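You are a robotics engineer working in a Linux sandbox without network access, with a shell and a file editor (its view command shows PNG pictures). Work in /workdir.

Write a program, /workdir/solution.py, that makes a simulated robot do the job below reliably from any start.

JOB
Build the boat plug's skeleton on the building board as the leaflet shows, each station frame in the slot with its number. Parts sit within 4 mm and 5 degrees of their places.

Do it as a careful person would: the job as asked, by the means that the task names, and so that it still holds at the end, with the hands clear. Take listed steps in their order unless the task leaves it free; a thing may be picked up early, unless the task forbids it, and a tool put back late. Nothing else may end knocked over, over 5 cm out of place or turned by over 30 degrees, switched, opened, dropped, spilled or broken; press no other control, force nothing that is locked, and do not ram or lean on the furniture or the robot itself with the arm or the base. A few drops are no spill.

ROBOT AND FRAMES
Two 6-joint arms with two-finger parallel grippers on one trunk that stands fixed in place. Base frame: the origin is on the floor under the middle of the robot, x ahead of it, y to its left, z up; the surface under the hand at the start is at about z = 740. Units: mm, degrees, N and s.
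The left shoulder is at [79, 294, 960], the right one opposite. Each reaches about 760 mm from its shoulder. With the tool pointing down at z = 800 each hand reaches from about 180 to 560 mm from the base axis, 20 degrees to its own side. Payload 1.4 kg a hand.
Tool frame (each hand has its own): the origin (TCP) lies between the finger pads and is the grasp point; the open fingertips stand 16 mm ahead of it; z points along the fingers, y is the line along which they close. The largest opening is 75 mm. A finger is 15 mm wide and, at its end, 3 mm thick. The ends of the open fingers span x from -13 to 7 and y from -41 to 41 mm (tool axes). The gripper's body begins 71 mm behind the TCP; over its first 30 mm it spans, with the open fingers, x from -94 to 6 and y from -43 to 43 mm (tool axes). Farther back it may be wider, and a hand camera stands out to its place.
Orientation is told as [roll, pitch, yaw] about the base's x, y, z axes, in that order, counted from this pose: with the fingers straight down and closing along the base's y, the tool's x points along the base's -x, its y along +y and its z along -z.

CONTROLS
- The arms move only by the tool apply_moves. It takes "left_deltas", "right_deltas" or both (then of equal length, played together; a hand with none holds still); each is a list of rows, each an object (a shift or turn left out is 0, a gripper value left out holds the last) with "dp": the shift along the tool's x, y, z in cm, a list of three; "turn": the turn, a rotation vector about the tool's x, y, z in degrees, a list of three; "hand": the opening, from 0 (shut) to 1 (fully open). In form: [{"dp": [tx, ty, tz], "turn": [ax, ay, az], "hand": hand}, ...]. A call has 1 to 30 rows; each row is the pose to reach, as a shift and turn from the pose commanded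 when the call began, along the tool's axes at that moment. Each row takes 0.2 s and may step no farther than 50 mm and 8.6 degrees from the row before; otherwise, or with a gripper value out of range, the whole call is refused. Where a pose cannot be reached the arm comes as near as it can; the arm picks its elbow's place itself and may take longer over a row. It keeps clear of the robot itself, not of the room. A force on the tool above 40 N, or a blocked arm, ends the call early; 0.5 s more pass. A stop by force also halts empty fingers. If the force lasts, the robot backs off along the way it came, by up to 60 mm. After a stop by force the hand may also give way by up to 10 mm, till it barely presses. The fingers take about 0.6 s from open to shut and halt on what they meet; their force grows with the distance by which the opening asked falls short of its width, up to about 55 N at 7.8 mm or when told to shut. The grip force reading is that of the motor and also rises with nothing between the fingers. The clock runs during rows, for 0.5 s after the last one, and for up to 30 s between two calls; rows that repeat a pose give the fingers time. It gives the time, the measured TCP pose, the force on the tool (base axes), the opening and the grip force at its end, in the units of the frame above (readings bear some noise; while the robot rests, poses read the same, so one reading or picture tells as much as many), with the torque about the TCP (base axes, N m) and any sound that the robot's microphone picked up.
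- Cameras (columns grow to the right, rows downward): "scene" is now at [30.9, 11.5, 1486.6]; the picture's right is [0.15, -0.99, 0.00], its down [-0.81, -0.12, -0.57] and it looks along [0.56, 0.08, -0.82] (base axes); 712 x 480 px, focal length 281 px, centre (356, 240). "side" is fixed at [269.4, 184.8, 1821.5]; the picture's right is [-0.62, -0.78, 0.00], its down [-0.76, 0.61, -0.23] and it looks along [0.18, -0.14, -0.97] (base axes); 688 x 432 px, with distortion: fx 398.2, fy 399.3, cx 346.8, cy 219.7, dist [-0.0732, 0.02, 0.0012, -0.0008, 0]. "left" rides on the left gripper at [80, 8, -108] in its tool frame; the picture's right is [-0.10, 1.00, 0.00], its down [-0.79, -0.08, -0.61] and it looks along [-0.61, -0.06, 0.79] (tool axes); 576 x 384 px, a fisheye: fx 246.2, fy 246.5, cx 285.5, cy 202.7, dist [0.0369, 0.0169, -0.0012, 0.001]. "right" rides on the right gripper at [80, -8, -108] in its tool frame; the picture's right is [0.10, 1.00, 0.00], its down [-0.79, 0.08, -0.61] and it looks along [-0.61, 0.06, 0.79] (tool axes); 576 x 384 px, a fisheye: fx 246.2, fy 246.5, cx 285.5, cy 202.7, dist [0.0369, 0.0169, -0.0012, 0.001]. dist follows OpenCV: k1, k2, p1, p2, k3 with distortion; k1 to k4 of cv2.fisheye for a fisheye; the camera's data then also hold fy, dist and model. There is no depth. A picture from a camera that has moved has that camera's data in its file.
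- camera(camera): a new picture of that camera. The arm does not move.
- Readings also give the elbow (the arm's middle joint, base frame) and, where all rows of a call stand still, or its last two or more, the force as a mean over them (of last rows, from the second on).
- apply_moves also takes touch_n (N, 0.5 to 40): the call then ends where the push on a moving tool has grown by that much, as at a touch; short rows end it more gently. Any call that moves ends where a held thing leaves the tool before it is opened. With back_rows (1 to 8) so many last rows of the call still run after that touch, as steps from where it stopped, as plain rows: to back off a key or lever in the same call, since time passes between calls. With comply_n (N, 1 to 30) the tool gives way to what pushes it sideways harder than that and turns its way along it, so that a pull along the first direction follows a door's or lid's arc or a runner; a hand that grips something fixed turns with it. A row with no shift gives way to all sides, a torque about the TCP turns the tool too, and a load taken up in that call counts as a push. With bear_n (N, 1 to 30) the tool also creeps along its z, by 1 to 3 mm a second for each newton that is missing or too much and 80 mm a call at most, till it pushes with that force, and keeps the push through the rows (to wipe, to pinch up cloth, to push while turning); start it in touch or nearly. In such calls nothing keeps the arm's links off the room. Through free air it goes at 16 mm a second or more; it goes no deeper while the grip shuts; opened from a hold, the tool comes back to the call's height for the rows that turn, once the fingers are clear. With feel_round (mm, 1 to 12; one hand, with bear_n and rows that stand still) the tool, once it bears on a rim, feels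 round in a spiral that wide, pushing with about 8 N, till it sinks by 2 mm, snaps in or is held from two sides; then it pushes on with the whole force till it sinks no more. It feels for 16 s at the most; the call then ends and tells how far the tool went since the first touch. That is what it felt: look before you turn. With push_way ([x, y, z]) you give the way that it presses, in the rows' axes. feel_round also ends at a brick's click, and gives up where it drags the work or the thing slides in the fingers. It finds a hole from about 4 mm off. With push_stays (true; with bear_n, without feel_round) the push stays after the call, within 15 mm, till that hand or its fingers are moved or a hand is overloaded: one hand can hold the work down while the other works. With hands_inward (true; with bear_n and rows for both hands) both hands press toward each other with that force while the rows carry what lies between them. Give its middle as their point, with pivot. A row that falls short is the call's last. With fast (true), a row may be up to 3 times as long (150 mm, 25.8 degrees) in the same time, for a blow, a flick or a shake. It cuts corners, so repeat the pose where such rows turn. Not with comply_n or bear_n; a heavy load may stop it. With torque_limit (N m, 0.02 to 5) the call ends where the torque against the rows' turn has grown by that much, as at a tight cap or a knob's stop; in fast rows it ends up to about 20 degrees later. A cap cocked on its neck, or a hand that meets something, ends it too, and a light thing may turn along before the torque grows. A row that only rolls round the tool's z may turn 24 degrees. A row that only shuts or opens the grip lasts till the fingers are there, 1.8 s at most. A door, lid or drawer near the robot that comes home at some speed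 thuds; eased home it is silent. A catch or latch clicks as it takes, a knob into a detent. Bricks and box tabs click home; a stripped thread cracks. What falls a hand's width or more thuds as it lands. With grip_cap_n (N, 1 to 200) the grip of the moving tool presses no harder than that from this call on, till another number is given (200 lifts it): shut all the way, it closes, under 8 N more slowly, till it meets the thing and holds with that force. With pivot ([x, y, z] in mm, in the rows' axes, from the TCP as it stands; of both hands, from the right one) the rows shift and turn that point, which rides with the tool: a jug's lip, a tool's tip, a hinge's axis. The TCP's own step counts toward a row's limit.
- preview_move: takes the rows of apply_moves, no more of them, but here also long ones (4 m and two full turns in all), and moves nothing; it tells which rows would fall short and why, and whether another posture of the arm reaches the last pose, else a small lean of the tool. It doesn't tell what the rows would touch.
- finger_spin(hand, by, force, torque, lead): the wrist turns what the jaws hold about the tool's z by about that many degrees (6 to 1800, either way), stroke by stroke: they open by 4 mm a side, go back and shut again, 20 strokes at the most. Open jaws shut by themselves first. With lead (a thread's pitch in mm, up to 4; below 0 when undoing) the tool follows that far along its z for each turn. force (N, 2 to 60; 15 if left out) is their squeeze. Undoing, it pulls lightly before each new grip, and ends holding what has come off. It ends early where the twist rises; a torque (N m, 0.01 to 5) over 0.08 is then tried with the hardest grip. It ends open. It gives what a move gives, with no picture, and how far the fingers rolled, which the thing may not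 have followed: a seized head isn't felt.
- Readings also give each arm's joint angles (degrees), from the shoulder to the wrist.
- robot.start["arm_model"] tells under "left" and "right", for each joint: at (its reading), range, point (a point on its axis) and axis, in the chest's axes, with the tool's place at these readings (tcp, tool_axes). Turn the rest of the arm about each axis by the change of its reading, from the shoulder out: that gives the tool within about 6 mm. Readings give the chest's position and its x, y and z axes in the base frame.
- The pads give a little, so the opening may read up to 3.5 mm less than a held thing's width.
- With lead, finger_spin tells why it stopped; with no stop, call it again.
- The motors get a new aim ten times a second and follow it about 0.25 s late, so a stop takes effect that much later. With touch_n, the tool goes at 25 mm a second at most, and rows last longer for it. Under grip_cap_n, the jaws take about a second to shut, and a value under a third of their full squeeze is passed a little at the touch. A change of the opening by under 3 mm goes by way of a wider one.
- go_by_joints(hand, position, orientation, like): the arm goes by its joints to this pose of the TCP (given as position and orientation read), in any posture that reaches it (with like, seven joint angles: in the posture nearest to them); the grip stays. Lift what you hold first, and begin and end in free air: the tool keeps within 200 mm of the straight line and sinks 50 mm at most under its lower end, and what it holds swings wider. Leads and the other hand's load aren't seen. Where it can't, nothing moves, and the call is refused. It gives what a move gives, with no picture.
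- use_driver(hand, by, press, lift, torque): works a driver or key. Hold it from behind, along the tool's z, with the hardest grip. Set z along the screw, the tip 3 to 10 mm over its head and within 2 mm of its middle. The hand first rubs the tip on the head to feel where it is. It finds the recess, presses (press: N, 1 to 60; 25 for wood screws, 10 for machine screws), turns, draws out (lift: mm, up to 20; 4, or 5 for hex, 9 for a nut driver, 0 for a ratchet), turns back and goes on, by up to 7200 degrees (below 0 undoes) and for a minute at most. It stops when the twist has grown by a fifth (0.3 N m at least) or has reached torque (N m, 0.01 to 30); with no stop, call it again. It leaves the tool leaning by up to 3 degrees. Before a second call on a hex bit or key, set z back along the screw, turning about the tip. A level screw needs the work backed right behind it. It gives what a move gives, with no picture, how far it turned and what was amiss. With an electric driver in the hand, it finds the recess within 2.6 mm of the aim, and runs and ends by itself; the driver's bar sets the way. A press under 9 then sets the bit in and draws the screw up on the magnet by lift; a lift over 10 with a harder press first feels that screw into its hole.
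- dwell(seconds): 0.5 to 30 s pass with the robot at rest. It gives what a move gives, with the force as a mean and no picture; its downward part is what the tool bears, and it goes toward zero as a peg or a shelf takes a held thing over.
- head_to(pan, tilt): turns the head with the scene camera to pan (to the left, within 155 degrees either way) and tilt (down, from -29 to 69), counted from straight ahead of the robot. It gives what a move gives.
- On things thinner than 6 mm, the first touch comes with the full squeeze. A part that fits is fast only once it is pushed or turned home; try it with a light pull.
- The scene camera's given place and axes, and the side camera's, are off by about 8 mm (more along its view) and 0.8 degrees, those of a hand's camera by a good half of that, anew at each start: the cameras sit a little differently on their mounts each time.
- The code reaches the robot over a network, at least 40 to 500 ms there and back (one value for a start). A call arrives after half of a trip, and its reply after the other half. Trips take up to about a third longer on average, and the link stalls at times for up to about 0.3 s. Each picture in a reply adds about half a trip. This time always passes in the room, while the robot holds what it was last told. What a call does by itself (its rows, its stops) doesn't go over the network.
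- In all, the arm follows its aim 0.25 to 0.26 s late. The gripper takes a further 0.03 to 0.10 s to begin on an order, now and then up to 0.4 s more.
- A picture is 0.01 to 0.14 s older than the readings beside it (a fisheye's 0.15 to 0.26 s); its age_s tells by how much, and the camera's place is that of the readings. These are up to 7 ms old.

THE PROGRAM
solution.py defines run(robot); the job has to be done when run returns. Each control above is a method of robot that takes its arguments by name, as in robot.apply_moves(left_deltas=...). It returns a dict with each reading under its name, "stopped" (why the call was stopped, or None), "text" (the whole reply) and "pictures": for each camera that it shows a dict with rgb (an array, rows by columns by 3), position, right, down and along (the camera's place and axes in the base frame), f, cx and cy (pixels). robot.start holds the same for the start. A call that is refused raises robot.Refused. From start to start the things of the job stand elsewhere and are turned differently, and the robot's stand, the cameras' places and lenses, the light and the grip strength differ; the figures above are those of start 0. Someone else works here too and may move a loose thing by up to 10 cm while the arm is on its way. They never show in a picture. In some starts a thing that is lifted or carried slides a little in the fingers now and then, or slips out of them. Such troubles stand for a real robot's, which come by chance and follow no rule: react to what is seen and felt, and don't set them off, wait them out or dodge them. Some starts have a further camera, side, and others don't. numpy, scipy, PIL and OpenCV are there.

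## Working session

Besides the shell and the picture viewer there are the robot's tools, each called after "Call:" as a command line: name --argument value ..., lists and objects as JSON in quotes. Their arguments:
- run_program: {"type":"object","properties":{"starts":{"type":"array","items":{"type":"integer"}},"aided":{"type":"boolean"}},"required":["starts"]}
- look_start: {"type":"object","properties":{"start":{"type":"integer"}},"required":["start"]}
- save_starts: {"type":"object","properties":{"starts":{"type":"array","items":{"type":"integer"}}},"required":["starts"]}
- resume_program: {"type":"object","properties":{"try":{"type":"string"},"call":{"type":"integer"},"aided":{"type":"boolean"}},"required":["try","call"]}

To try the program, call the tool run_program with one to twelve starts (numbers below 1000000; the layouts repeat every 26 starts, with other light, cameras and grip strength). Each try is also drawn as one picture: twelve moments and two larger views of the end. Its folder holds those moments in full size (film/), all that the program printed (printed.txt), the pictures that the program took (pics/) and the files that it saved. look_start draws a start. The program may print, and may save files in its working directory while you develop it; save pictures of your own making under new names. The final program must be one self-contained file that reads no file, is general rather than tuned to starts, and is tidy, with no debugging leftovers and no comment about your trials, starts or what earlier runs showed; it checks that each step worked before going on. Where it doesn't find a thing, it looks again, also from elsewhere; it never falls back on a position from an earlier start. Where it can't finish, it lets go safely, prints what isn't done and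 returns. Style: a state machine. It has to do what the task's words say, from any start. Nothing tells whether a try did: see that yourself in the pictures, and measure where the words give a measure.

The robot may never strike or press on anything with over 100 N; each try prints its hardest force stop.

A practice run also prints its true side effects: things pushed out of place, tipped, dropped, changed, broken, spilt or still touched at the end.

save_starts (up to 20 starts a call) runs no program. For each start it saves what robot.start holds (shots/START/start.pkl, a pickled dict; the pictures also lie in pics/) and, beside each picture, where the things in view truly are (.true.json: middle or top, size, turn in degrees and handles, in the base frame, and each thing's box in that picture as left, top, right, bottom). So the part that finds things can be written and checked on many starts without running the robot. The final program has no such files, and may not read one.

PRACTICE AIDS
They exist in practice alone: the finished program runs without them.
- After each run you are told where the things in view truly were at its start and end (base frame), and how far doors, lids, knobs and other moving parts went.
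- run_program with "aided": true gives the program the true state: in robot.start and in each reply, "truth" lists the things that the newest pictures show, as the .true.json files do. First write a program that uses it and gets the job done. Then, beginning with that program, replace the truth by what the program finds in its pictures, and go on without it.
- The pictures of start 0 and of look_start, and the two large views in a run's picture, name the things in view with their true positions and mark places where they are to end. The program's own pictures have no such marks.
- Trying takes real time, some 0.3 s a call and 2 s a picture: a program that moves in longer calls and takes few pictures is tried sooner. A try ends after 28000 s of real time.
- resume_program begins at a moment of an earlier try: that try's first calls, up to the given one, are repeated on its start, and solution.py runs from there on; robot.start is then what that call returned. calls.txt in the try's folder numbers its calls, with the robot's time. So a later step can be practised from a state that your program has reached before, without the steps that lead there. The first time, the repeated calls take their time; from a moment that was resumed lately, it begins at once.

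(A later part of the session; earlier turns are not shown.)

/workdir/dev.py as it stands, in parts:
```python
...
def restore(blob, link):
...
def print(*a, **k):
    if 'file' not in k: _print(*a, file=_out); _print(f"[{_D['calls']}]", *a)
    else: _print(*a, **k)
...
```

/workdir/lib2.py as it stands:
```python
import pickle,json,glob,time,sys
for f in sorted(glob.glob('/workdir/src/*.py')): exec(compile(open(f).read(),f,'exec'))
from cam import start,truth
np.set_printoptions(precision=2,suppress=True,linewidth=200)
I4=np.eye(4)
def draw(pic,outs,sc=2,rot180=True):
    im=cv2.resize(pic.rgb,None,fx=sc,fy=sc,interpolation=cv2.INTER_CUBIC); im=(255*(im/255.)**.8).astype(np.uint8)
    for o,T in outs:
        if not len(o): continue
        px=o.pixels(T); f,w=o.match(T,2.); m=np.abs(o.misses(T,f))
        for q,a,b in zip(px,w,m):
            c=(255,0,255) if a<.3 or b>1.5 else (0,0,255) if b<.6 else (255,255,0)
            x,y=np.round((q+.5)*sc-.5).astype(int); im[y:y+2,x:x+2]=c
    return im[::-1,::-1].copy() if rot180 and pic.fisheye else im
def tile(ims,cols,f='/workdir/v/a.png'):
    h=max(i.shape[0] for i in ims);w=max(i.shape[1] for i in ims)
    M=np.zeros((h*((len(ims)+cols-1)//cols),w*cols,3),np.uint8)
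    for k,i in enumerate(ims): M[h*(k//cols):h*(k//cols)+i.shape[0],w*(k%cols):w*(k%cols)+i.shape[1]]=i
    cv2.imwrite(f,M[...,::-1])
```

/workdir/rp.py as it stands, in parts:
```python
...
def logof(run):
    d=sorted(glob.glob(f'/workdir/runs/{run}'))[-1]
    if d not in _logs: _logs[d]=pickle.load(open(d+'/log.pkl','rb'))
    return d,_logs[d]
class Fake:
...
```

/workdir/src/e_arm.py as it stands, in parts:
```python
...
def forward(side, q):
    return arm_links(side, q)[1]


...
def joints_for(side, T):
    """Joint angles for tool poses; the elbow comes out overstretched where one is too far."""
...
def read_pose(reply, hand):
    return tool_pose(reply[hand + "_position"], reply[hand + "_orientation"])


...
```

Call:
run_program --starts '[84,85,86,87,88,89,90,91,92,93,94,95]' --aided true

```text
start 84: the program ran to its end; ended at 1389 s after 609 calls; force stops 0; side effects: none; picture: runs/034_start84/film.png
truly, at the start (base frame, mm): first station frame middle [490.0, -295.0, 782.0], turned -90.0 degrees; second station frame middle [490.0, 345.0, 786.0], turned -90.0 degrees; third station frame middle [490.0, -345.0, 789.0], turned -90.0 degrees; fourth station frame middle [490.0, 445.0, 789.0], turned -90.0 degrees; fifth station frame middle [490.0, -245.0, 788.0], turned -90.0 degrees; sixth station frame middle [490.0, 395.0, 784.0], turned -90.0 degrees; stern block middle [325.0, 504.0, 773.0], turned 150.0 degrees; bow block middle [313.0, -174.0, 773.0], turned -85.0 degrees; curved stringer middle [319.0, 50.0, 747.0], turned -90.0 degrees; curved stringer middle [256.0, 98.0, 747.0], turned -90.0 degrees; keel fin middle [342.0, -305.0, 767.0], turned -66.0 degrees; rudder middle [263.0, 368.0, 761.0], turned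 -8.0 degrees; keel batten middle [371.0, 98.0, 760.0], turned 95.0 degrees
truly, at the end (base frame, mm): first station frame middle [490.0, 185.0, 791.0], turned -90.0 degrees; second station frame middle [490.0, 131.0, 795.0], turned -90.0 degrees; third station frame middle [490.0, 77.0, 798.0], turned -90.0 degrees; fourth station frame middle [490.0, 23.0, 798.0], turned -90.0 degrees; fifth station frame middle [490.0, -31.0, 797.0], turned -90.0 degrees; sixth station frame middle [490.0, -85.0, 793.0], turned -90.0 degrees; stern block middle [490.0, 233.0, 791.0], turned -90.0 degrees; bow block middle [490.0, -143.0, 791.0], turned -90.0 degrees; curved stringer middle [447.0, 50.0, 806.0], turned 93.0 degrees; curved stringer middle [532.0, 48.0, 806.0], turned -93.0 degrees; keel fin middle [490.0, 44.0, 866.0], turned -90.0 degrees; rudder middle [489.0, 192.0, 846.0], turned -90.0 degrees; keel batten middle [489.0, 49.0, 831.0], turned -90.0 degrees
[44] DROPS [np.str_('frame 1'), np.str_('fin'), np.str_('frame 2')]
[104] Setback: DROPPED frame 1 left the tool.
[200] Setback: DROPPED frame 2 left the tool.
[533] Setback: DROPPED fin left the tool.
[609] The skeleton is built.
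[609] calls 609 pics 181 real 1786

start 85: the program ran to its end; ended at 1466 s after 602 calls; force stops 0; side effects: none; picture: runs/034_start85/film.png
truly, at the start (base frame, mm): first station frame middle [490.0, -345.0, 782.0], turned -90.0 degrees; second station frame middle [490.0, 295.0, 786.0], turned -90.0 degrees; third station frame middle [490.0, -395.0, 789.0], turned -90.0 degrees; fourth station frame middle [490.0, 395.0, 789.0], turned -90.0 degrees; fifth station frame middle [490.0, -295.0, 788.0], turned -90.0 degrees; sixth station frame middle [490.0, 345.0, 784.0], turned -90.0 degrees; stern block middle [584.0, 214.0, 773.0], turned -7.0 degrees; bow block middle [359.0, -248.0, 773.0], turned -36.0 degrees; curved stringer middle [321.0, 2.0, 747.0], turned -90.0 degrees; curved stringer middle [267.0, -83.0, 747.0], turned -89.0 degrees; keel fin middle [342.0, -348.0, 767.0], turned -84.0 degrees; rudder middle [348.0, 316.0, 761.0], turned -160.0 degrees; keel batten middle [380.0, 17.0, 760.0], turned 93.0 degrees
truly, at the end (base frame, mm): first station frame middle [490.0, 135.0, 791.0], turned -90.0 degrees; second station frame middle [490.0, 81.0, 795.0], turned -90.0 degrees; third station frame middle [490.0, 27.0, 798.0], turned -90.0 degrees; fourth station frame middle [490.0, -27.0, 798.0], turned -90.0 degrees; fifth station frame middle [490.0, -81.0, 797.0], turned -90.0 degrees; sixth station frame middle [490.0, -135.0, 793.0], turned -90.0 degrees; stern block middle [490.0, 183.0, 791.0], turned -90.0 degrees; bow block middle [490.0, -193.0, 791.0], turned -90.0 degrees; curved stringer middle [533.0, -2.0, 806.0], turned -93.0 degrees; curved stringer middle [448.0, -3.0, 806.0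], turned 93.0 degrees; keel fin middle [490.0, -5.0, 866.0], turned -90.0 degrees; rudder middle [491.0, 143.0, 846.0], turned -90.0 degrees; keel batten middle [490.0, 0.0, 831.0], turned -90.0 degrees
[45] DROPS [np.str_('frame 6'), np.str_('frame 1'), np.str_('stringer')]
[89] Setback: DROPPED frame 1 left the tool.
[284] Setback: DROPPED frame 6 left the tool.
[365] Setback: DROPPED stringer left the tool.
[602] The skeleton is built.
[602] calls 602 pics 188 real 1996

start 86: the program ran to its end; ended at 1143 s after 541 calls; force stops 0; side effects: none; picture: runs/034_start86/film.png
truly, at the start (base frame, mm): first station frame middle [490.0, -345.0, 782.0], turned -90.0 degrees; second station frame middle [490.0, 295.0, 786.0], turned -90.0 degrees; third station frame middle [490.0, -395.0, 789.0], turned -90.0 degrees; fourth station frame middle [490.0, 395.0, 789.0], turned -90.0 degrees; fifth station frame middle [490.0, -295.0, 788.0], turned -90.0 degrees; sixth station frame middle [490.0, 345.0, 784.0], turned -90.0 degrees; stern block middle [337.0, 224.0, 773.0], turned -77.0 degrees; bow block middle [321.0, -242.0, 773.0], turned -108.0 degrees; curved stringer middle [319.0, 0.0, 747.0], turned -90.0 degrees; curved stringer middle [259.0, -16.0, 747.0], turned -90.0 degrees; keel fin middle [340.0, -360.0, 767.0], turned -86.0 degrees; rudder middle [294.0, 388.0, 761.0], turned 39.0 degrees; keel batten middle [368.0, 5.0, 760.0], turned -87.0 degrees
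truly, at the end (base frame, mm): first station frame middle [490.0, 135.0, 791.0], turned -90.0 degrees; second station frame middle [490.0, 81.0, 795.0], turned -90.0 degrees; third station frame middle [490.0, 27.0, 798.0], turned -90.0 degrees; fourth station frame middle [490.0, -27.0, 798.0], turned -90.0 degrees; fifth station frame middle [490.0, -81.0, 797.0], turned -90.0 degrees; sixth station frame middle [490.0, -135.0, 793.0], turned -90.0 degrees; stern block middle [490.0, 183.0, 791.0], turned -90.0 degrees; bow block middle [490.0, -193.0, 791.0], turned -90.0 degrees; curved stringer middle [448.0, -2.0, 806.0], turned 93.0 degrees; curved stringer middle [533.0, 1.0, 806.0], turned -93.0 degrees; keel fin middle [491.0, -4.0, 866.0], turned -90.0 degrees; rudder middle [490.0, 144.0, 846.0], turned -90.0 degrees; keel batten middle [490.0, 1.0, 831.0], turned -90.0 degrees
[44] DROPS [np.str_('fin'), np.str_('stern block'), np.str_('bow block')]
[46] Setback: DROPPED bow block left the tool.
[112] Setback: DROPPED stern block left the tool.
[474] Setback: DROPPED fin left the tool.
[478] Setback: the fin has slid in the fingers.
[482] Setback: the fin has slid in the fingers.
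[541] The skeleton is built.
[541] calls 541 pics 166 real 1530

start 87: the program ran to its end; ended at 1487 s after 739 calls; force stops 0; side effects: none; picture: runs/034_start87/film.png
truly, at the start (base frame, mm): first station frame middle [540.0, -345.0, 782.0], turned -90.0 degrees; second station frame middle [540.0, 295.0, 786.0], turned -90.0 degrees; third station frame middle [540.0, -395.0, 789.0], turned -90.0 degrees; fourth station frame middle [540.0, 395.0, 789.0], turned -90.0 degrees; fifth station frame middle [540.0, -295.0, 788.0], turned -90.0 degrees; sixth station frame middle [540.0, 345.0, 784.0], turned -90.0 degrees; stern block middle [364.0, 447.0, 773.0], turned -117.0 degrees; bow block middle [295.0, -337.0, 773.0], turned -157.0 degrees; curved stringer middle [369.0, 0.0, 747.0], turned -90.0 degrees; curved stringer middle [322.0, 0.0, 747.0], turned -90.0 degrees; keel fin middle [424.0, -306.0, 767.0], turned -70.0 degrees; rudder middle [442.0, 352.0, 761.0], turned -163.0 degrees; keel batten middle [429.0, -62.0, 760.0], turned -94.0 degrees
truly, at the end (base frame, mm): first station frame middle [540.0, 135.0, 791.0], turned -89.0 degrees; second station frame middle [540.0, 81.0, 795.0], turned -89.0 degrees; third station frame middle [540.0, 27.0, 798.0], turned -89.0 degrees; fourth station frame middle [540.0, -27.0, 798.0], turned -90.0 degrees; fifth station frame middle [540.0, -81.0, 797.0], turned -90.0 degrees; sixth station frame middle [540.0, -135.0, 793.0], turned -90.0 degrees; stern block middle [540.0, 183.0, 791.0], turned -90.0 degrees; bow block middle [540.0, -193.0, 791.0], turned -90.0 degrees; curved stringer middle [185.0, -84.0, 53.0], turned 71.0 degrees; curved stringer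 middle [584.0, 1.0, 806.0], turned -93.0 degrees; keel fin middle [424.0, -306.0, 767.0], turned -70.0 degrees; rudder middle [442.0, 352.0, 761.0], turned -163.0 degrees; keel batten middle [429.0, -62.0, 760.0], turned -94.0 degrees
[46] DROPS [np.str_('keel batten'), np.str_('frame 4'), np.str_('stringer')]
[200] Setback: DROPPED frame 4 left the tool.
[358] Setback: DROPPED stringer left the tool.
[444] Setback: the stringer is not where it was.
[473] Setback: the stringer is not to be seen.
[502] Setback: the stringer is not to be seen.
[531] Setback: the stringer is not to be seen.
[560] Setback: the stringer is not to be seen.
[589] Setback: the stringer is not to be seen.
[618] Setback: the stringer is not to be seen.
[647] Setback: the stringer is not to be seen.
[676] Setback: the stringer is not to be seen.
[705] Setback: the stringer is not to be seen.
[734] Setback: the stringer is not to be seen.
[739] Not in place: stringer, keel batten, rudder, fin.
[739] calls 739 pics 242 real 2169

start 88: the program ran to its end; ended at 1422 s after 640 calls; force stops 0; side effects: none; picture: runs/034_start88/film.png
truly, at the start (base frame, mm): first station frame middle [540.0, -395.0, 782.0], turned -90.0 degrees; second station frame middle [540.0, 245.0, 786.0], turned -90.0 degrees; third station frame middle [540.0, -445.0, 789.0], turned -90.0 degrees; fourth station frame middle [540.0, 345.0, 789.0], turned -90.0 degrees; fifth station frame middle [540.0, -345.0, 788.0], turned -90.0 degrees; sixth station frame middle [540.0, 295.0, 784.0], turned -90.0 degrees; stern block middle [435.0, 436.0, 773.0], turned 102.0 degrees; bow block middle [382.0, -298.0, 773.0], turned -104.0 degrees; curved stringer middle [357.0, -46.0, 747.0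], turned -91.0 degrees; curved stringer middle [286.0, -223.0, 747.0], turned 91.0 degrees; keel fin middle [351.0, -414.0, 767.0], turned -75.0 degrees; rudder middle [284.0, 285.0, 761.0], turned -95.0 degrees; keel batten middle [423.0, -26.0, 760.0], turned -94.0 degrees
truly, at the end (base frame, mm): first station frame middle [540.0, 85.0, 791.0], turned -90.0 degrees; second station frame middle [540.0, 31.0, 795.0], turned -90.0 degrees; third station frame middle [540.0, -23.0, 798.0], turned -90.0 degrees; fourth station frame middle [540.0, -76.0, 798.0], turned -90.0 degrees; fifth station frame middle [540.0, -130.0, 797.0], turned -90.0 degrees; sixth station frame middle [540.0, -184.0, 793.0], turned -90.0 degrees; stern block middle [540.0, 133.0, 791.0], turned -90.0 degrees; bow block middle [540.0, -243.0, 791.0], turned -90.0 degrees; curved stringer middle [582.0, -52.0, 806.0], turned -93.0 degrees; curved stringer middle [498.0, -49.0, 806.0], turned 93.0 degrees; keel fin middle [541.0, -56.0, 866.0], turned -90.0 degrees; rudder middle [541.0, 92.0, 846.0], turned -90.0 degrees; keel batten middle [540.0, -51.0, 831.0], turned -90.0 degrees
[48] DROPS [np.str_('frame 1'), np.str_('frame 4'), np.str_('frame 3')]
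[110] Setback: DROPPED frame 1 left the tool.
[238] Setback: DROPPED frame 3 left the tool.
[319] Setback: DROPPED frame 4 left the tool.
[558] Setback: the rudder is not where it was.
[640] The skeleton is built.
[640] calls 640 pics 191 real 1881

start 89: the program ran to its end; ended at 1627 s after 805 calls; force stops 0; side effects: none; picture: runs/034_start89/film.png
truly, at the start (base frame, mm): first station frame middle [490.0, -395.0, 782.0], turned -90.0 degrees; second station frame middle [490.0, 245.0, 786.0], turned -90.0 degrees; third station frame middle [490.0, -445.0, 789.0], turned -90.0 degrees; fourth station frame middle [490.0, 345.0, 789.0], turned -90.0 degrees; fifth station frame middle [490.0, -345.0, 788.0], turned -90.0 degrees; sixth station frame middle [490.0, 295.0, 784.0], turned -90.0 degrees; stern block middle [303.0, 314.0, 773.0], turned 38.0 degrees; bow block middle [293.0, -326.0, 773.0], turned -98.0 degrees; curved stringer middle [319.0, -50.0, 747.0], turned -90.0 degrees; curved stringer middle [272.0, -36.0, 747.0], turned -90.0 degrees; keel fin middle [364.0, -331.0, 767.0], turned -82.0 degrees; rudder middle [368.0, 197.0, 761.0], turned 107.0 degrees; keel batten middle [378.0, -7.0, 760.0], turned 86.0 degrees
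truly, at the end (base frame, mm): first station frame middle [490.0, 85.0, 791.0], turned -90.0 degrees; second station frame middle [490.0, 31.0, 795.0], turned -90.0 degrees; third station frame middle [490.0, -23.0, 798.0], turned -90.0 degrees; fourth station frame middle [490.0, -77.0, 798.0], turned -90.0 degrees; fifth station frame middle [490.0, -131.0, 797.0], turned -90.0 degrees; sixth station frame middle [490.0, -185.0, 793.0], turned -90.0 degrees; stern block middle [490.0, 133.0, 791.0], turned -90.0 degrees; bow block middle [490.0, -243.0, 791.0], turned -90.0 degrees; curved stringer middle [448.0, -50.0, 806.0], turned 93.0 degrees; curved stringer middle [533.0, -49.0, 806.0], turned -93.0 degrees; keel fin middle [490.0, -55.0, 866.0], turned -91.0 degrees; rudder middle [489.0, 94.0, 846.0], turned -91.0 degrees; keel batten middle [490.0, -50.0, 831.0], turned -90.0 degrees
[45] DROPS [np.str_('stringer'), np.str_('frame 3'), np.str_('frame 4')]
[168] Setback: DROPPED frame 3 left the tool.
[246] Setback: DROPPED frame 4 left the tool.
[379] Setback: the frame 6 has slid in the fingers.
[403] Setback: the frame 6 has slid in the fingers.
[404] Setback: the frame 6 has slipped out of the fingers.
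[481] Setback: DROPPED stringer left the tool.
[599] Setback: the keel batten has slipped out of the fingers.
[652] Setback: the keel batten has slipped out of the fingers.
[805] The skeleton is built.
[805] calls 805 pics 241 real 2146

start 90: the program ran to its end; ended at 1662 s after 800 calls; force stops 0; side effects: none; picture: runs/034_start90/film.png
truly, at the start (base frame, mm): first station frame middle [540.0, -395.0, 782.0], turned -90.0 degrees; second station frame middle [540.0, 245.0, 786.0], turned -90.0 degrees; third station frame middle [540.0, -445.0, 789.0], turned -90.0 degrees; fourth station frame middle [540.0, 345.0, 789.0], turned -90.0 degrees; fifth station frame middle [540.0, -345.0, 788.0], turned -90.0 degrees; sixth station frame middle [540.0, 295.0, 784.0], turned -90.0 degrees; stern block middle [396.0, 316.0, 773.0], turned -19.0 degrees; bow block middle [390.0, -529.0, 773.0], turned -68.0 degrees; curved stringer middle [369.0, -50.0, 747.0], turned -90.0 degrees; curved stringer middle [307.0, -66.0, 747.0], turned -91.0 degrees; keel fin middle [347.0, -403.0, 767.0], turned -99.0 degrees; rudder middle [421.0, 188.0, 761.0], turned -6.0 degrees; keel batten middle [434.0, -32.0, 760.0], turned -93.0 degrees
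truly, at the end (base frame, mm): first station frame middle [540.0, 85.0, 791.0], turned -90.0 degrees; second station frame middle [540.0, 31.0, 795.0], turned -90.0 degrees; third station frame middle [540.0, -23.0, 798.0], turned -90.0 degrees; fourth station frame middle [540.0, -77.0, 798.0], turned -90.0 degrees; fifth station frame middle [540.0, -131.0, 797.0], turned -90.0 degrees; sixth station frame middle [540.0, -184.0, 793.0], turned -90.0 degrees; stern block middle [540.0, 134.0, 791.0], turned -90.0 degrees; bow block middle [540.0, -243.0, 791.0], turned -90.0 degrees; curved stringer middle [498.0, -53.0, 806.0], turned 93.0 degrees; curved stringer middle [583.0, -49.0, 806.0], turned -93.0 degrees; keel fin middle [289.0, -400.0, 746.0], turned -77.0 degrees; rudder middle [421.0, 188.0, 761.0], turned -6.0 degrees; keel batten middle [453.0, -33.0, 755.0], turned -92.0 degrees
[48] DROPS [np.str_('frame 4'), np.str_('frame 3'), np.str_('fin')]
[155] Setback: DROPPED frame 3 left the tool.
[265] Setback: DROPPED frame 4 left the tool.
[524] Setback: the keel batten is not where it was.
[573] Setback: no grip reaches the keel batten.
[596] Setback: no grip reaches the keel batten.
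[621] Setback: no grip reaches the keel batten.
[646] Setback: no grip reaches the keel batten.
[671] Setback: no grip reaches the keel batten.
[696] Setback: no grip reaches the keel batten.
[721] Setback: no grip reaches the keel batten.
[746] Setback: no grip reaches the keel batten.
[771] Setback: no grip reaches the keel batten.
[796] Setback: no grip reaches the keel batten.
[800] Not in place: keel batten, rudder, fin.
[800] calls 800 pics 263 real 2241

start 91: the program ran to its end; ended at 1527 s after 727 calls; force stops 0; side effects: none; picture: runs/034_start91/film.png
truly, at the start (base frame, mm): first station frame middle [490.0, -345.0, 782.0], turned -90.0 degrees; second station frame middle [490.0, 295.0, 786.0], turned -90.0 degrees; third station frame middle [490.0, -395.0, 789.0], turned -90.0 degrees; fourth station frame middle [490.0, 395.0, 789.0], turned -90.0 degrees; fifth station frame middle [490.0, -295.0, 788.0], turned -90.0 degrees; sixth station frame middle [490.0, 345.0, 784.0], turned -90.0 degrees; stern block middle [364.0, 384.0, 773.0], turned 163.0 degrees; bow block middle [272.0, -311.0, 773.0], turned 59.0 degrees; curved stringer middle [319.0, 0.0, 747.0], turned -90.0 degrees; curved stringer middle [253.0, 33.0, 747.0], turned -92.0 degrees; keel fin middle [366.0, -370.0, 767.0], turned -87.0 degrees; rudder middle [269.0, 398.0, 761.0], turned 170.0 degrees; keel batten middle [371.0, -67.0, 760.0], turned -91.0 degrees
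truly, at the end (base frame, mm): first station frame middle [492.0, 135.0, 794.0], turned -89.0 degrees; second station frame middle [490.0, 82.0, 795.0], turned -90.0 degrees; third station frame middle [490.0, 27.0, 798.0], turned -90.0 degrees; fourth station frame middle [490.0, -27.0, 798.0], turned -90.0 degrees; fifth station frame middle [490.0, -81.0, 797.0], turned -90.0 degrees; sixth station frame middle [130.0, 148.0, 81.0], turned 22.0 degrees; stern block middle [490.0, 183.0, 791.0], turned -90.0 degrees; bow block middle [490.0, -193.0, 791.0], turned -90.0 degrees; curved stringer middle [320.0, 0.0, 747.0], turned -91.0 degrees; curved stringer middle [252.0, 33.0, 747.0], turned -92.0 degrees; keel fin middle [366.0, -370.0, 767.0], turned -87.0 degrees; rudder middle [269.0, 398.0, 761.0], turned 170.0 degrees; keel batten middle [371.0, -67.0, 760.0], turned -91.0 degrees
[48] DROPS [np.str_('frame 6'), np.str_('frame 2'), np.str_('stringer')]
[145] Setback: DROPPED frame 2 left the tool.
[336] Setback: DROPPED frame 6 left the tool.
[379] Setback: the frame 6 is not to be seen.
[414] Setback: the frame 6 is not to be seen.
[442] Setback: the frame 6 is not to be seen.
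[479] Setback: the frame 6 is not to be seen.
[519] Setback: the frame 6 is not to be seen.
[559] Setback: the frame 6 is not to be seen.
[587] Setback: the frame 6 is not to be seen.
[615] Setback: the frame 6 is not to be seen.
[655] Setback: the frame 6 is not to be seen.
[695] Setback: the frame 6 is not to be seen.
[723] Setback: the frame 6 is not to be seen.
[727] Not in place: frame 6, stringer, stringer, keel batten, rudder, fin.
[727] calls 727 pics 240 real 2058

start 92: the program ran to its end; ended at 1468 s after 709 calls; force stops 1, the hardest at 45 N; side effects: none; picture: runs/034_start92/film.png
truly, at the start (base frame, mm): first station frame middle [540.0, -445.0, 782.0], turned -90.0 degrees; second station frame middle [540.0, 195.0, 786.0], turned -90.0 degrees; third station frame middle [540.0, -495.0, 789.0], turned -90.0 degrees; fourth station frame middle [540.0, 295.0, 789.0], turned -90.0 degrees; fifth station frame middle [540.0, -395.0, 788.0], turned -90.0 degrees; sixth station frame middle [540.0, 245.0, 784.0], turned -90.0 degrees; stern block middle [386.0, 300.0, 773.0], turned -76.0 degrees; bow block middle [323.0, -446.0, 773.0], turned -69.0 degrees; curved stringer middle [386.0, -89.0, 747.0], turned -88.0 degrees; curved stringer middle [305.0, -69.0, 747.0], turned -93.0 degrees; keel fin middle [356.0, -346.0, 767.0], turned -117.0 degrees; rudder middle [412.0, 230.0, 761.0], turned -122.0 degrees; keel batten middle [440.0, -74.0, 760.0], turned -91.0 degrees
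truly, at the end (base frame, mm): first station frame middle [540.0, 35.0, 791.0], turned -90.0 degrees; second station frame middle [540.0, -18.0, 795.0], turned -90.0 degrees; third station frame middle [540.0, -73.0, 798.0], turned -90.0 degrees; fourth station frame middle [540.0, -127.0, 798.0], turned -90.0 degrees; fifth station frame middle [540.0, -181.0, 797.0], turned -90.0 degrees; sixth station frame middle [540.0, -235.0, 793.0], turned -90.0 degrees; stern block middle [540.0, 83.0, 791.0], turned -90.0 degrees; bow block middle [540.0, -293.0, 791.0], turned -90.0 degrees; curved stringer middle [497.0, -100.0, 806.0], turned 93.0 degrees; curved stringer middle [583.0, -101.0, 806.0], turned -93.0 degrees; keel fin middle [540.0, -106.0, 866.0], turned -90.0 degrees; rudder middle [539.0, 42.0, 846.0], turned -90.0 degrees; keel batten middle [540.0, -101.0, 831.0], turned -90.0 degrees
[44] DROPS [np.str_('frame 2'), np.str_('frame 6'), np.str_('stringer')]
[117] Setback: DROPPED frame 2 left the tool.
[301] Setback: DROPPED frame 6 left the tool.
[397] Setback: DROPPED stringer left the tool.
[437] Setback: stopped in row 8 (right hand): the force on the tool passed its limit at 45 N (the readings are from after the stop).
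[479] Setback: the fingers do not get round the stringer.
[709] The skeleton is built.
[709] calls 709 pics 210 real 1951

start 93: the program ran to its end; ended at 392 s after 210 calls; force stops 0; side effects: none; picture: runs/034_start93/film.png
truly, at the start (base frame, mm): first station frame middle [540.0, -395.0, 782.0], turned -90.0 degrees; second station frame middle [540.0, 245.0, 786.0], turned -90.0 degrees; third station frame middle [540.0, -445.0, 789.0], turned -90.0 degrees; fourth station frame middle [540.0, 345.0, 789.0], turned -90.0 degrees; fifth station frame middle [540.0, -345.0, 788.0], turned -90.0 degrees; sixth station frame middle [540.0, 295.0, 784.0], turned -90.0 degrees; stern block middle [381.0, 211.0, 773.0], turned 74.0 degrees; bow block middle [347.0, -309.0, 773.0], turned 139.0 degrees; curved stringer middle [369.0, -50.0, 747.0], turned -90.0 degrees; curved stringer middle [313.0, -60.0, 747.0], turned -93.0 degrees; keel fin middle [371.0, -436.0, 767.0], turned -79.0 degrees; rudder middle [369.0, 366.0, 761.0], turned 145.0 degrees; keel batten middle [418.0, -64.0, 760.0], turned -88.0 degrees
truly, at the end (base frame, mm): first station frame middle [371.0, 196.0, 773.0], turned -150.0 degrees; second station frame middle [540.0, 245.0, 786.0], turned -90.0 degrees; third station frame middle [540.0, -445.0, 789.0], turned -90.0 degrees; fourth station frame middle [540.0, 345.0, 789.0], turned -90.0 degrees; fifth station frame middle [540.0, -345.0, 788.0], turned -90.0 degrees; sixth station frame middle [540.0, 295.0, 784.0], turned -90.0 degrees; stern block middle [540.0, 133.0, 791.0], turned -90.0 degrees; bow block middle [540.0, -243.0, 791.0], turned -90.0 degrees; curved stringer middle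 [369.0, -50.0, 747.0], turned -90.0 degrees; curved stringer middle [313.0, -60.0, 747.0], turned -93.0 degrees; keel fin middle [371.0, -436.0, 767.0], turned -79.0 degrees; rudder middle [369.0, 366.0, 761.0], turned 145.0 degrees; keel batten middle [418.0, -64.0, 760.0], turned -88.0 degrees
[49] DROPS [np.str_('rudder'), np.str_('frame 2'), np.str_('frame 1')]
[126] Setback: DROPPED frame 1 left the tool.
[181] Setback: the left arm fell short.
[183] Setback: the left arm fell short.
[185] Setback: the left arm fell short.
[187] Setback: the left arm fell short.
[189] Setback: the left arm fell short.
[191] Setback: the left arm fell short.
[193] Setback: the left arm fell short.
[195] Setback: the left arm fell short.
[197] Setback: the left arm fell short.
[199] Setback: the left arm fell short.
[201] Setback: the left arm fell short.
[203] Setback: the left arm fell short.
[205] Setback: the left arm fell short.
[207] Setback: the left arm fell short.
[209] Setback: the left arm fell short.
[210] Not in place: frame 1, frame 2, frame 3, frame 4, frame 5, frame 6, stringer, stringer, keel batten, rudder, fin.
[210] calls 210 pics 51 real 494

start 94: the program ran to its end; ended at 1196 s after 599 calls; force stops 0; side effects: none; picture: runs/034_start94/film.png
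truly, at the start (base frame, mm): first station frame middle [490.0, -345.0, 782.0], turned -90.0 degrees; second station frame middle [490.0, 295.0, 786.0], turned -90.0 degrees; third station frame middle [490.0, -395.0, 789.0], turned -90.0 degrees; fourth station frame middle [490.0, 395.0, 789.0], turned -90.0 degrees; fifth station frame middle [490.0, -295.0, 788.0], turned -90.0 degrees; sixth station frame middle [490.0, 345.0, 784.0], turned -90.0 degrees; stern block middle [452.0, 490.0, 773.0], turned 69.0 degrees; bow block middle [265.0, -214.0, 773.0], turned -177.0 degrees; curved stringer middle [332.0, -28.0, 747.0], turned -91.0 degrees; curved stringer middle [270.0, 51.0, 747.0], turned 91.0 degrees; keel fin middle [348.0, -387.0, 767.0], turned -121.0 degrees; rudder middle [547.0, 486.0, 761.0], turned -45.0 degrees; keel batten middle [376.0, 34.0, 760.0], turned -90.0 degrees
truly, at the end (base frame, mm): first station frame middle [490.0, 136.0, 791.0], turned -90.0 degrees; second station frame middle [490.0, 81.0, 795.0], turned -90.0 degrees; third station frame middle [490.0, 27.0, 798.0], turned -90.0 degrees; fourth station frame middle [490.0, -27.0, 798.0], turned -90.0 degrees; fifth station frame middle [490.0, -81.0, 797.0], turned -90.0 degrees; sixth station frame middle [490.0, -135.0, 793.0], turned -90.0 degrees; stern block middle [490.0, 183.0, 791.0], turned -90.0 degrees; bow block middle [490.0, -193.0, 791.0], turned -90.0 degrees; curved stringer middle [533.0, 0.0, 806.0], turned -93.0 degrees; curved stringer middle [448.0, -2.0, 806.0], turned 93.0 degrees; keel fin middle [490.0, -6.0, 866.0], turned -91.0 degrees; rudder middle [490.0, 143.0, 846.0], turned -91.0 degrees; keel batten middle [490.0, -1.0, 831.0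], turned -90.0 degrees
[47] DROPS [np.str_('keel batten'), np.str_('stringer'), np.str_('rudder')]
[293] Setback: DROPPED stringer left the tool.
[412] Setback: DROPPED keel batten left the tool.
[488] Setback: DROPPED rudder left the tool.
[599] The skeleton is built.
[599] calls 599 pics 182 real 1626

start 95: the program ran to its end; ended at 1431 s after 639 calls; force stops 0; side effects: none; picture: runs/034_start95/film.png
truly, at the start (base frame, mm): first station frame middle [490.0, -345.0, 782.0], turned -90.0 degrees; second station frame middle [490.0, 295.0, 786.0], turned -90.0 degrees; third station frame middle [490.0, -395.0, 789.0], turned -90.0 degrees; fourth station frame middle [490.0, 395.0, 789.0], turned -90.0 degrees; fifth station frame middle [490.0, -295.0, 788.0], turned -90.0 degrees; sixth station frame middle [490.0, 345.0, 784.0], turned -90.0 degrees; stern block middle [298.0, 286.0, 773.0], turned 12.0 degrees; bow block middle [277.0, -407.0, 773.0], turned -166.0 degrees; curved stringer middle [319.0, 0.0, 747.0], turned -90.0 degrees; curved stringer middle [266.0, 6.0, 747.0], turned -92.0 degrees; keel fin middle [299.0, -311.0, 767.0], turned -100.0 degrees; rudder middle [431.0, 428.0, 761.0], turned 13.0 degrees; keel batten middle [376.0, 48.0, 760.0], turned -93.0 degrees
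truly, at the end (base frame, mm): first station frame middle [490.0, 135.0, 791.0], turned -90.0 degrees; second station frame middle [490.0, 81.0, 795.0], turned -90.0 degrees; third station frame middle [490.0, 27.0, 798.0], turned -90.0 degrees; fourth station frame middle [490.0, -27.0, 798.0], turned -90.0 degrees; fifth station frame middle [490.0, -81.0, 797.0], turned -90.0 degrees; sixth station frame middle [490.0, -135.0, 793.0], turned -90.0 degrees; stern block middle [490.0, 183.0, 792.0], turned -90.0 degrees; bow block middle [490.0, -193.0, 791.0], turned -90.0 degrees; curved stringer middle [533.0, 0.0, 806.0], turned -93.0 degrees; curved stringer middle [448.0, -1.0, 806.0], turned 93.0 degrees; keel fin middle [491.0, -4.0, 866.0], turned -89.0 degrees; rudder middle [491.0, 144.0, 846.0], turned -91.0 degrees; keel batten middle [491.0, 1.0, 831.0], turned -90.0 degrees
[46] DROPS [np.str_('rudder'), np.str_('frame 4'), np.str_('fin')]
[177] Setback: DROPPED frame 4 left the tool.
[178] Setback: the frame 4 has slipped out of the fingers.
[416] Setback: DROPPED rudder left the tool.
[497] Setback: DROPPED fin left the tool.
[639] The skeleton is built.
[639] calls 639 pics 206 real 1985
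```

```bash
cd /workdir && n=$(grep -n "fell short" runs/034_start93/dev.txt | head -1 | cut -d: -f1); sed -n "$((n-32)),$((n+10))p" runs/034_start93/dev.txt | grep -v " board " | cut -c1-220; sed -n "176,186p" runs/034_start93/calls.txt | cut -c1-300; ls runs/034_start93 | grep -v "^p0" ; sed -n 1,75p src/e_arm.py
```

```text
    likely frame 1 16 [(array([320.  , 138.56, 750.61]), array([-0.07,  1.  , -0.  ]))]
[152] t=292 choose  cpu=27 real=362
[152] t=292 examine  cpu=27 real=362
    likely frame 1 16 [(array([318.52, 138.72, 750.23]), array([-0.04,  1.  ,  0.05]))]
    PINPOINT frame 1 17 48 best [0.86 0.86 0.21 0.21] (array([319.41, 138.26, 748.38]), array([ 0.01,  1.  , -0.  ]), 'TRUTH first st est-true [-1.8  0.1  2.4] tilt 90 90.0 yaw 24.3')
[162] t=317 choose  cpu=36 real=401
[162] t=317 review  cpu=36 real=401
    p164 seated bow block 0.96/33 [-0.22  1.72 -0.49  1.46  0.41  0.04] sd[0.55 0.83 0.64 0.67 0.64 0.65]
    p164 seated stern block 0.98/85 [-0.04  0.17 -0.17 -0.14  0.81  0.3 ] sd[0.51 0.53 0.55 0.45 0.58 0.22]
[164] t=329 choose  cpu=36 real=412
    plan frame 1 left 48.5 RELAY [291 164 761][  1  20 103] [358 191 804][  0 -70  30]
[164] t=329 approach frame 1 cpu=40 real=420
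    p167 confirm frame 1 0.88/261 [ 2.05  1.78 -0.44  0.34 -0.13 -0.18] sd[0.11 0.41 0.07 0.59 0.1  0.37]
[167] t=338 grasp frame 1 cpu=40 real=429
    settle left dq [-0.   -0.09  0.12 -0.2   0.13 -0.12] d [ 0.1   0.31 -0.02] F [-0.5, -0.8, 0.5]
    p172 load 0.27/391 [ 0.64  0.02  0.12  0.   -0.37 -0.  ] sd[0.14 0.17 0.16 0.1  0.2  0.26] | 0.07/268 [  0.21 -10.    -0.75  -1.64  -0.05  -0.14] sd[0.46 1.24 0.68 2.54 0.41 0.47]
    TRUTH first st est-true [ 0.3 -0.9  1.7] tilt 90 89.7 yaw -37.4 w 29.7
[172] t=346 carry frame 1 cpu=44 real=444
[174] t=358 set_down frame 1 cpu=44 real=457
    p175 load 0.84/324 [ 0.12  0.23  0.02  0.04 -0.02  0.19] sd[0.09 0.14 0.05 0.1  0.09 0.2 ]
    TRUTH first st est-true [ 0.8 -1.8  1. ] tilt 1 0.8 yaw -0.1 w 29.7
    settle left dq [-0.17  0.15 -0.17 -0.51 -0.23 -0.53] d [ 1.6  -0.85  0.11] F [0.7, 0.8, -0.7]
[177] t=364 release frame 1 cpu=44 real=466
[180] t=368 choose frame 1 cpu=44 real=471
    plan frame 1 left 4.6 final [381 181 791][  0 -20 -60] [546  69 809][  0 -20   0]
[180] t=368 approach frame 1 cpu=44 real=471
Setback: the left arm fell short.
[181] t=369 recover frame 1 cpu=44 real=473
Setback: the left arm fell short.
[183] t=371 recover frame 1 cpu=44 real=474
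Setback: the left arm fell short.
[185] t=372 recover frame 1 cpu=44 real=475
Setback: the left arm fell short.
[187] t=374 recover frame 1 cpu=44 real=477
Setback: the left arm fell short.
[189] t=376 recover frame 1 cpu=44 real=479
Setback: the left arm fell short.
176 361.8 s apply_moves
177 363.5 s apply_moves
178 364.8 s apply_moves
179 367.0 s apply_moves
180 367.8 s apply_moves
181 369.2 s apply_moves
182 370.0 s apply_moves
183 370.7 s apply_moves
184 371.5 s apply_moves
185 372.3 s apply_moves
186 373.2 s apply_moves
calls.txt
dev.txt
film
film.png
log.pkl
pics
printed.txt
solution.py
# ---------------------------------------------------------------------------
# The arms: kinematics, and what lies between their readings and the truth
# ---------------------------------------------------------------------------

SIDES, OTHER_HAND = {"left": 1, "right": -1}, {"left": "right", "right": "left"}
UPPER_ARM, FOREARM, WRIST_LINK = 264.0, math.hypot(245, 60), 74.0
FOREARM_BEND = math.atan2(60, 245)
WRIST_TO_TCP = np.array([44.0, 0.0, 166.3])
JOINT_LOW = np.array([-148, -88, 33, -88, 2, -118.0])
JOINT_HIGH = np.array([173, 118, 165, 88, 178, 118.0])
# Sections of a finger: z, the x of its back, and how far its inner and outer faces stand from the pad.
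FINGER = np.array([(-49.3, -63, 2.9, 23.7), (-18.8, -36.6, 1.5, 11), (-10, -28, 0.6, 7.5), (16, -6, 0, 2.9)])
HAND_BALLS = np.array([(-44, 0, -85, 80), (-44, 0, -160, 55), (72, 0, -112, 40), (-10, 0, -20, 50.0)])


def about(axis, degrees):
    """Rotation matrices about one of the three axes, for any array of angles."""
    angle = np.radians(degrees)
    i, j = (axis + 1) % 3, (axis + 2) % 3
    R = np.zeros(np.shape(angle) + (3, 3))
    R[..., axis, axis] = 1
    R[..., i, i] = R[..., j, j] = np.cos(angle)
    R[..., j, i] = np.sin(angle)
    R[..., i, j] = -R[..., j, i]
    return R


def arm_links(side, q):
    """The shoulder, elbow, wrist and hand points, and the tool's pose, at joint angles q (..., 6)."""
    A = about(2, -side * q[..., 0])
    points = [A @ (20, 0, 0) + (60, 300 * side, 960)]
    for k, zero, link in ((1, 0, (0, 0, UPPER_ARM)), (2, 90, (245, 0, 60)), (3, 90, (0, 0, -WRIST_LINK))):
        A = A @ about(1, q[..., k] - zero)
        points.append(points[-1] + A @ link)
    A = A @ about(0, side * (q[..., 4] - 90)) @ about(2, side * q[..., 5]) @ DOWN
    return np.stack(points, -2), pose(points[-1] + A @ WRIST_TO_TCP, A)


def forward(side, q):
    return arm_links(side, q)[1]


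def arms_gap(side, q, other):
    """The least distance between one arm at postures q and the other arm, both taken as balls."""
    centres = []
    for s, posture in ((side, q), (-side, other)):
        points, tool = arm_links(s, posture)
        links = [points[..., :3, :] * share + points[..., 1:, :] * (1 - share) for share in (0, 0.33, 0.67)]
        centres.append(np.concatenate(links + [carry(tool, HAND_BALLS[:, :3])], -2))
    radii = np.r_[np.full(9, 50), HAND_BALLS[:, 3]]
    apart = np.linalg.norm(centres[0][..., None, :] - centres[1][..., None, :, :], axis=-1)
    return (apart - radii - radii[:, None]).min((-2, -1))


def joint_margin(q):
    return np.minimum(q - JOINT_LOW, JOINT_HIGH - q).min(-1)


def joints_for(side, T):
    """Joint angles for tool poses; the elbow comes out overstretched where one is too far."""
    x, y, z = np.moveaxis(T[..., :3, 3] - T[..., :3, :3] @ WRIST_TO_TCP - (60, 300 * side, 960), -1, 0)
    swing = np.arctan2(y, x)
    M = about(2, -np.degrees(swing)) @ T[..., :3, :3] @ DOWN
    pitch = np.arctan2(M[..., 0, 2], M[..., 2, 2])
    out, z = np.hypot(x, y) + WRIST_LINK * np.sin(pitch) - 20, z + WRIST_LINK * np.cos(pitch)
    fold = (out ** 2 + z ** 2 - UPPER_ARM ** 2 - FOREARM ** 2) / (2 * UPPER_ARM * FOREARM)
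    elbow = np.arccos(np.clip(fold, -1, 1))
    lean = np.arctan2(out, z) - np.arctan2(FOREARM * np.sin(elbow), UPPER_ARM + FOREARM * np.cos(elbow))
    elbow = elbow + FOREARM_BEND
    return np.degrees(np.stack([-side * swing, lean, elbow, pitch - lean - elbow + math.pi,
                                math.pi / 2 - side * np.arcsin(np.clip(M[..., 1, 2], -1, 1)),
                                side * np.arctan2(M[..., 1, 0], M[..., 1, 1])], -1))


def tool_pose(position, angles):
```

View /workdir/runs/034_start93/film.png

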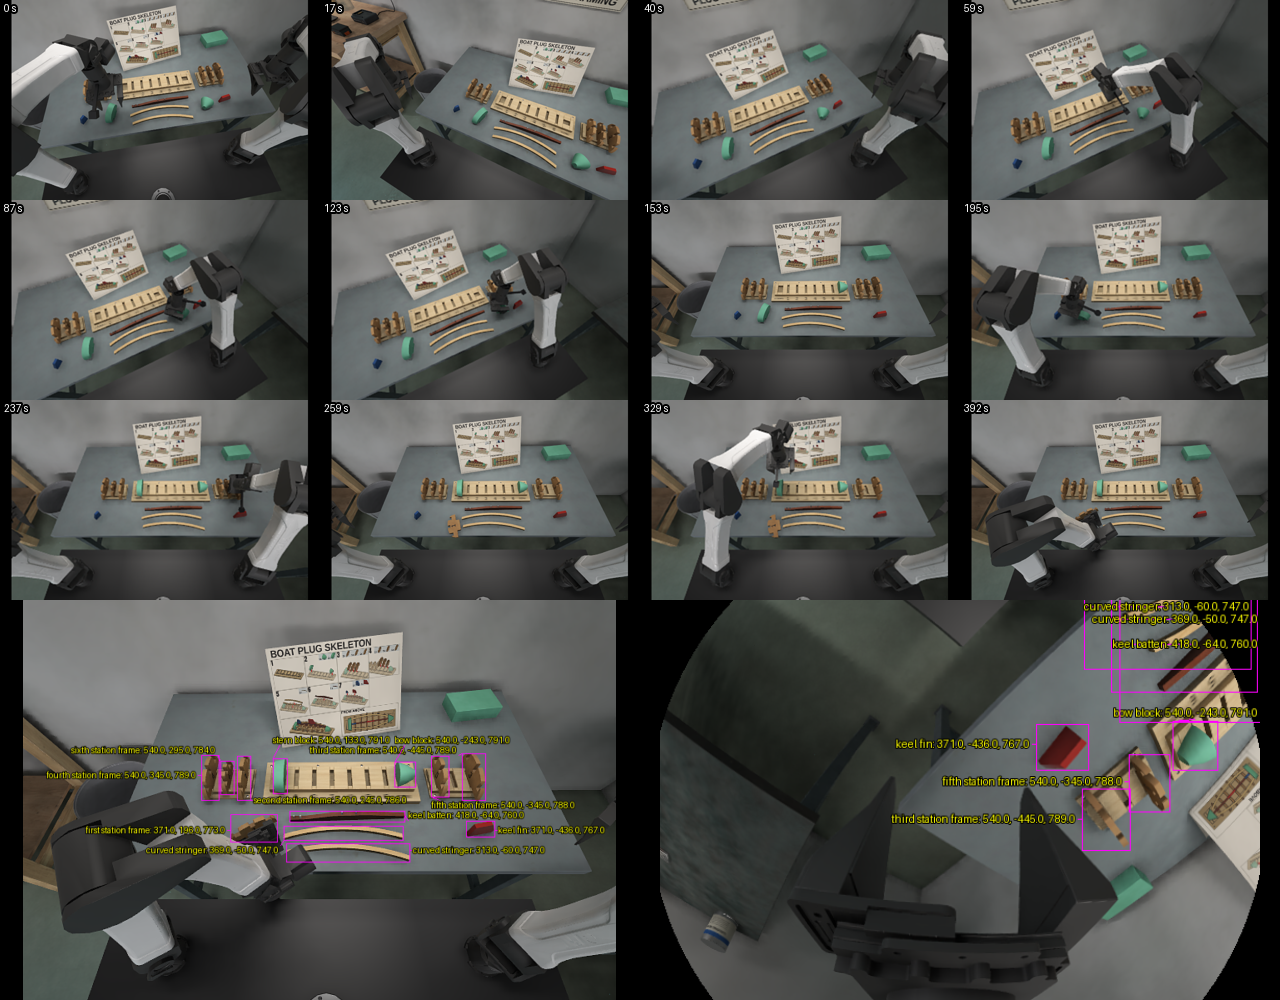

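```bash
cd /workdir && python3 - <<'E'
exec(open('rp.py').read())
d,(log,snaps)=logof('034_start93')
for k in [k for k in snaps if 174<=k[0]<=186]:
    b=restore(snaps[k],Fake(log[-1],d)); print(k,b.arm.aim.round(1),forward(1,b.arm.aim)[:3,3].round())
e=[e for e in log if e['call']==175][0]; print(e['read']['left_joint angles'],joints_for(1,read_pose(e['read'],'left')))
E
sed -n 1,45p dev.py | cut -c1-200; cat runs/034_start93/printed.txt | tail -3
```

```text
(174, 'set_down') [ 45.3  12.9 153.9 -21.9 156.7  50.3] [348. 207. 837.]
(177, 'release') [ 44.7  21.7 155.  -32.7 156.3  48.9] [349. 209. 809.]
(180, 'choose') [ 66.   18.7 139.9  38.3 161.5 106. ] [278. 164. 841.]
(180, 'approach') [ 66.   18.7 139.9  38.3 161.5 106. ] [278. 164. 841.]
(181, 'recover') [ 57.9  16.7 147.5  10.  161.4  81.4] [305. 180. 826.]
(183, 'recover') [ 57.9  16.4 147.8   9.7 161.4  81.2] [304. 182. 826.]
(185, 'recover') [ 57.8  16.3 148.1   8.9 161.4  80.6] [304. 182. 826.]
[45.1, 12.8, 0.0, 153.9, -21.2, 155.8, 50.6] [ 45.15  12.86 153.83 -21.07 155.82  50.72]


# ============================ DEV ONLY ============================
import pickle, io, base64, time, zlib
np.set_printoptions(precision=2, suppress=True, linewidth=220)
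_D = dict(calls=0, pics=0, t0=time.time(), log=[], builder=None, stop=None, fits=[])
def _globals(b):
    g = {k: v for k, v in globals().items() if isinstance(v, Shape) or (isinstance(v, type) and v.__module__ == Builder.__module__)}
    g.update({f'F{k}': f for k, f in enumerate(FRAMES)})
    return g
def snapshot(b):
    names = {id(v): k for k, v in _globals(b).items()}
    names[id(b.link)] = 'link'
    names.update({id(p.grips): f'grips{k}' for k, p in enumerate(b.bench.parts)})
    names.update({id(p.spare_grips): f'spare{k}' for k, p in enumerate(b.bench.parts)})
    class P(pickle.Pickler):
        def persistent_id(s, o): return names.get(id(o))
    f = io.BytesIO(); P(f).dump(b); return f.getvalue()
def restore(blob, link):
    g = _globals(None); g['link'] = link
    fresh = make_parts()
    g.update({f'grips{k}': p.grips for k, p in enumerate(fresh)})
    g.update({f'spare{k}': p.spare_grips for k, p in enumerate(fresh)})
    class U(pickle.Unpickler):
        def persistent_load(s, k): return g[k]
    b = U(io.BytesIO(blob)).load()
    for p, q in zip(b.bench.parts, fresh):
        p.colour = q.colour
        for k, v in vars(q).items():
            if not hasattr(p, k): setattr(p, k, copy.copy(v) if isinstance(v, list) else v)
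    for k, v in dict(leads=[], reviewed=True, moves=0).items():
        if not hasattr(b, k): setattr(b, k, v)
    for st in b.bench.steps:
        if isinstance(st.base, Part): st.base = b.bench.steps[10]
    for a in b.arms.values():
        if not hasattr(a, 'grip'): a.grip = b.plan.grip if b.plan else None
    if link is not None: link.arms = list(b.arms.values())
    return b
_out = io.StringIO()
def say(*a): print("   ", *a, file=_out)
_print = print
def print(*a, **k):
    if 'file' not in k: _print(*a, file=_out); _print(f"[{_D['calls']}]", *a)
    else: _print(*a, **k)
_call = Link.call
[209] Setback: the left arm fell short.
[210] Not in place: frame 1, frame 2, frame 3, frame 4, frame 5, frame 6, stringer, stringer, keel batten, rudder, fin.
[210] calls 210 pics 51 real 494
```

```bash
cd /workdir && sed -n 45,85p dev.py | cut -c1-200; sed -n 115,160p dev.py | cut -c1-200; sed -n 75,100p src/e_arm.py
```

```text
_call = Link.call
def call(self, control, **k):
    try: r = _call(self, control, **k)
    except Setback as e:
        _D['calls'] += 'refused' not in str(e); say('STOPPED', e); raise
    _D['calls'] += 1
    if control == 'camera':
        _D['pics'] += 1
        d = r['pictures'][k['camera']]
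        _D['log'].append(dict(call=_D['calls'], cam=k['camera'], pic={a: b for a, b in d.items() if a != 'rgb'}, read={a: b for a, b in self.readings.items() if a not in ('pictures', 'text', 'arm_mode
        cv2.imwrite(f"p{_D['calls']:04d}.png", np.asarray(d['rgb'])[..., ::-1])
    return r
Link.call = call
_settle = Arm.settle
def settle(self, postures, *a, **k):
    r = _settle(self, postures, *a, **k)
    say('settle', self.hand, 'dq', self.posture - postures[-1], 'd', self.tool[:3, 3] - self.calibration.tool(postures[-1])[:3, 3], 'F', self.link.readings[self.hand + '_ft_force'])
    return r
Arm.settle = settle
def _wrap(cls, name, after):
    f = getattr(cls, name)
    def w(self, *a, **k):
        n = len(_D['fits']); r = f(self, *a, **k); after(self, a, r, _D['fits'][n:]); return r
    w.__name__ = name
    setattr(cls, name, w)
_fit = Fit.__init__
def fit_init(self, *a, **k):
    _fit(self, *a, **k); _D['fits'].append((self.score, self.count, self.step, np.sqrt(np.diag(self.cov))))
Fit.__init__ = fit_init
def _fs(F, n=2): return ' | '.join(f'{s:.2f}/{c} {st} sd{sd}' for s, c, st, sd in F[:n])
_wrap(HandView, 'sight_board', lambda s, a, r, F: say(f"p{_D['calls']} board", _fs(F)))
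_wrap(HandView, 'sight_fingers', lambda s, a, r, F: say(f"p{_D['calls']} fingers", _fs(F)))
_wrap(HandView, 'sight_load', lambda s, a, r, F: say(f"p{_D['calls']} load", _fs(F)))
_wrap(HandView, 'confirm', lambda s, a, r, F: say(f"p{_D['calls']} confirm", a[0].name, _fs(F)))
_wrap(HandView, 'read_rack', lambda s, a, r, F: say(f"p{_D['calls']} rack", r, np.array([f[0] for f in F[1 + len(F) // 2:]]).reshape(3, -1).tolist().__repr__()[:0], np.array([f[0] for f in F[1 + len(F
_wrap(View, 'find', lambda s, a, r, F: say(f"p{_D['calls']} find missing", [p.name for p in r], [round(f[0], 2) for f in F][:30]))
_wrap(HandView, 'sight_seated', lambda s, a, r, F: say(f"p{_D['calls']} seated", a[0].name, _fs(F)))
_wrap(Builder, 'look_at_seat', lambda s, a, r, F: say('>>>> at', between(r[1], r[0]), 'F', s.link.readings[s.arm.hand + '_ft_force']))
def _true_board(bench):
    x, y = bench.board[:2, 3]
    return np.array([440 + 50 * round((x - 440) / 50), 50 * round(y / 50), 740.])
class Halt(BaseException): pass
def _state(name):
    f = getattr(Builder, name)
    def w(self):
        print(f"[{_D['calls']}] t={self.link.readings['t']:.0f} {name} {self.plan.part.name if self.plan else ''} cpu={time.process_time() - _D['cpu']:.0f} real={time.time() - _D['t0']:.0f}", file=_ou
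        _D['snaps'][_D['calls'], name] = snapshot(self); _D['fits'].clear()
        if _D['stop'] and _D['stop'](self, name): raise Halt
        return f(self)
    w.__name__ = name
    setattr(Builder, name, w)
def run(robot):
    _D.update(calls=0, pics=0, t0=time.time(), cpu=time.process_time(), log=[], snaps={})
    try:
        if RESUME:
            _D['calls'] = RESUME[0]
            b = restore(zlib.decompress(base64.b64decode(RESUME[2])), Link(robot))
        else: b = Builder(robot)
        _D['builder'] = b
        b.run(getattr(b, RESUME[1]) if RESUME else b.begin)
    except Halt: pass
    finally:
        pickle.dump((_D['log'], _D['snaps']), open('log.pkl', 'wb'))
        open('dev.txt', 'w').write(_out.getvalue())
        print('calls', _D['calls'], 'pics', _D['pics'], 'real', round(time.time() - _D['t0']))
def tool_pose(position, angles):
    return pose(position, Rotation.from_euler("xyz", angles, degrees=True).as_matrix() @ DOWN)


def park_pose(side):
    """Where an arm waits, out of the head camera's view of the table: position and orientation."""
    return [200, 500 * side, 990], [0, 0, 50 * side]


def park_posture(side):
    return joints_for(side, tool_pose(*park_pose(side)))


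def read_pose(reply, hand):
    return tool_pose(reply[hand + "_position"], reply[hand + "_orientation"])


class Calibration:
    """A Kalman filter for one arm's errors, in the frame that the board sets.

    Its state: joint offsets (6), offsets that belong to the present posture (6), sag under the
    arm's weight (4), the shift of the arm's foot (3) and of the camera on its mount (6).
    """

    LOCAL = np.array([0.08, 0.1, 0.15, 0.2, 0.2, 0.2])
    BORNE = np.array([[1.5, 1, 1], [0, 1, 1], [0, 0, 1], [0, 0, 1]])
```

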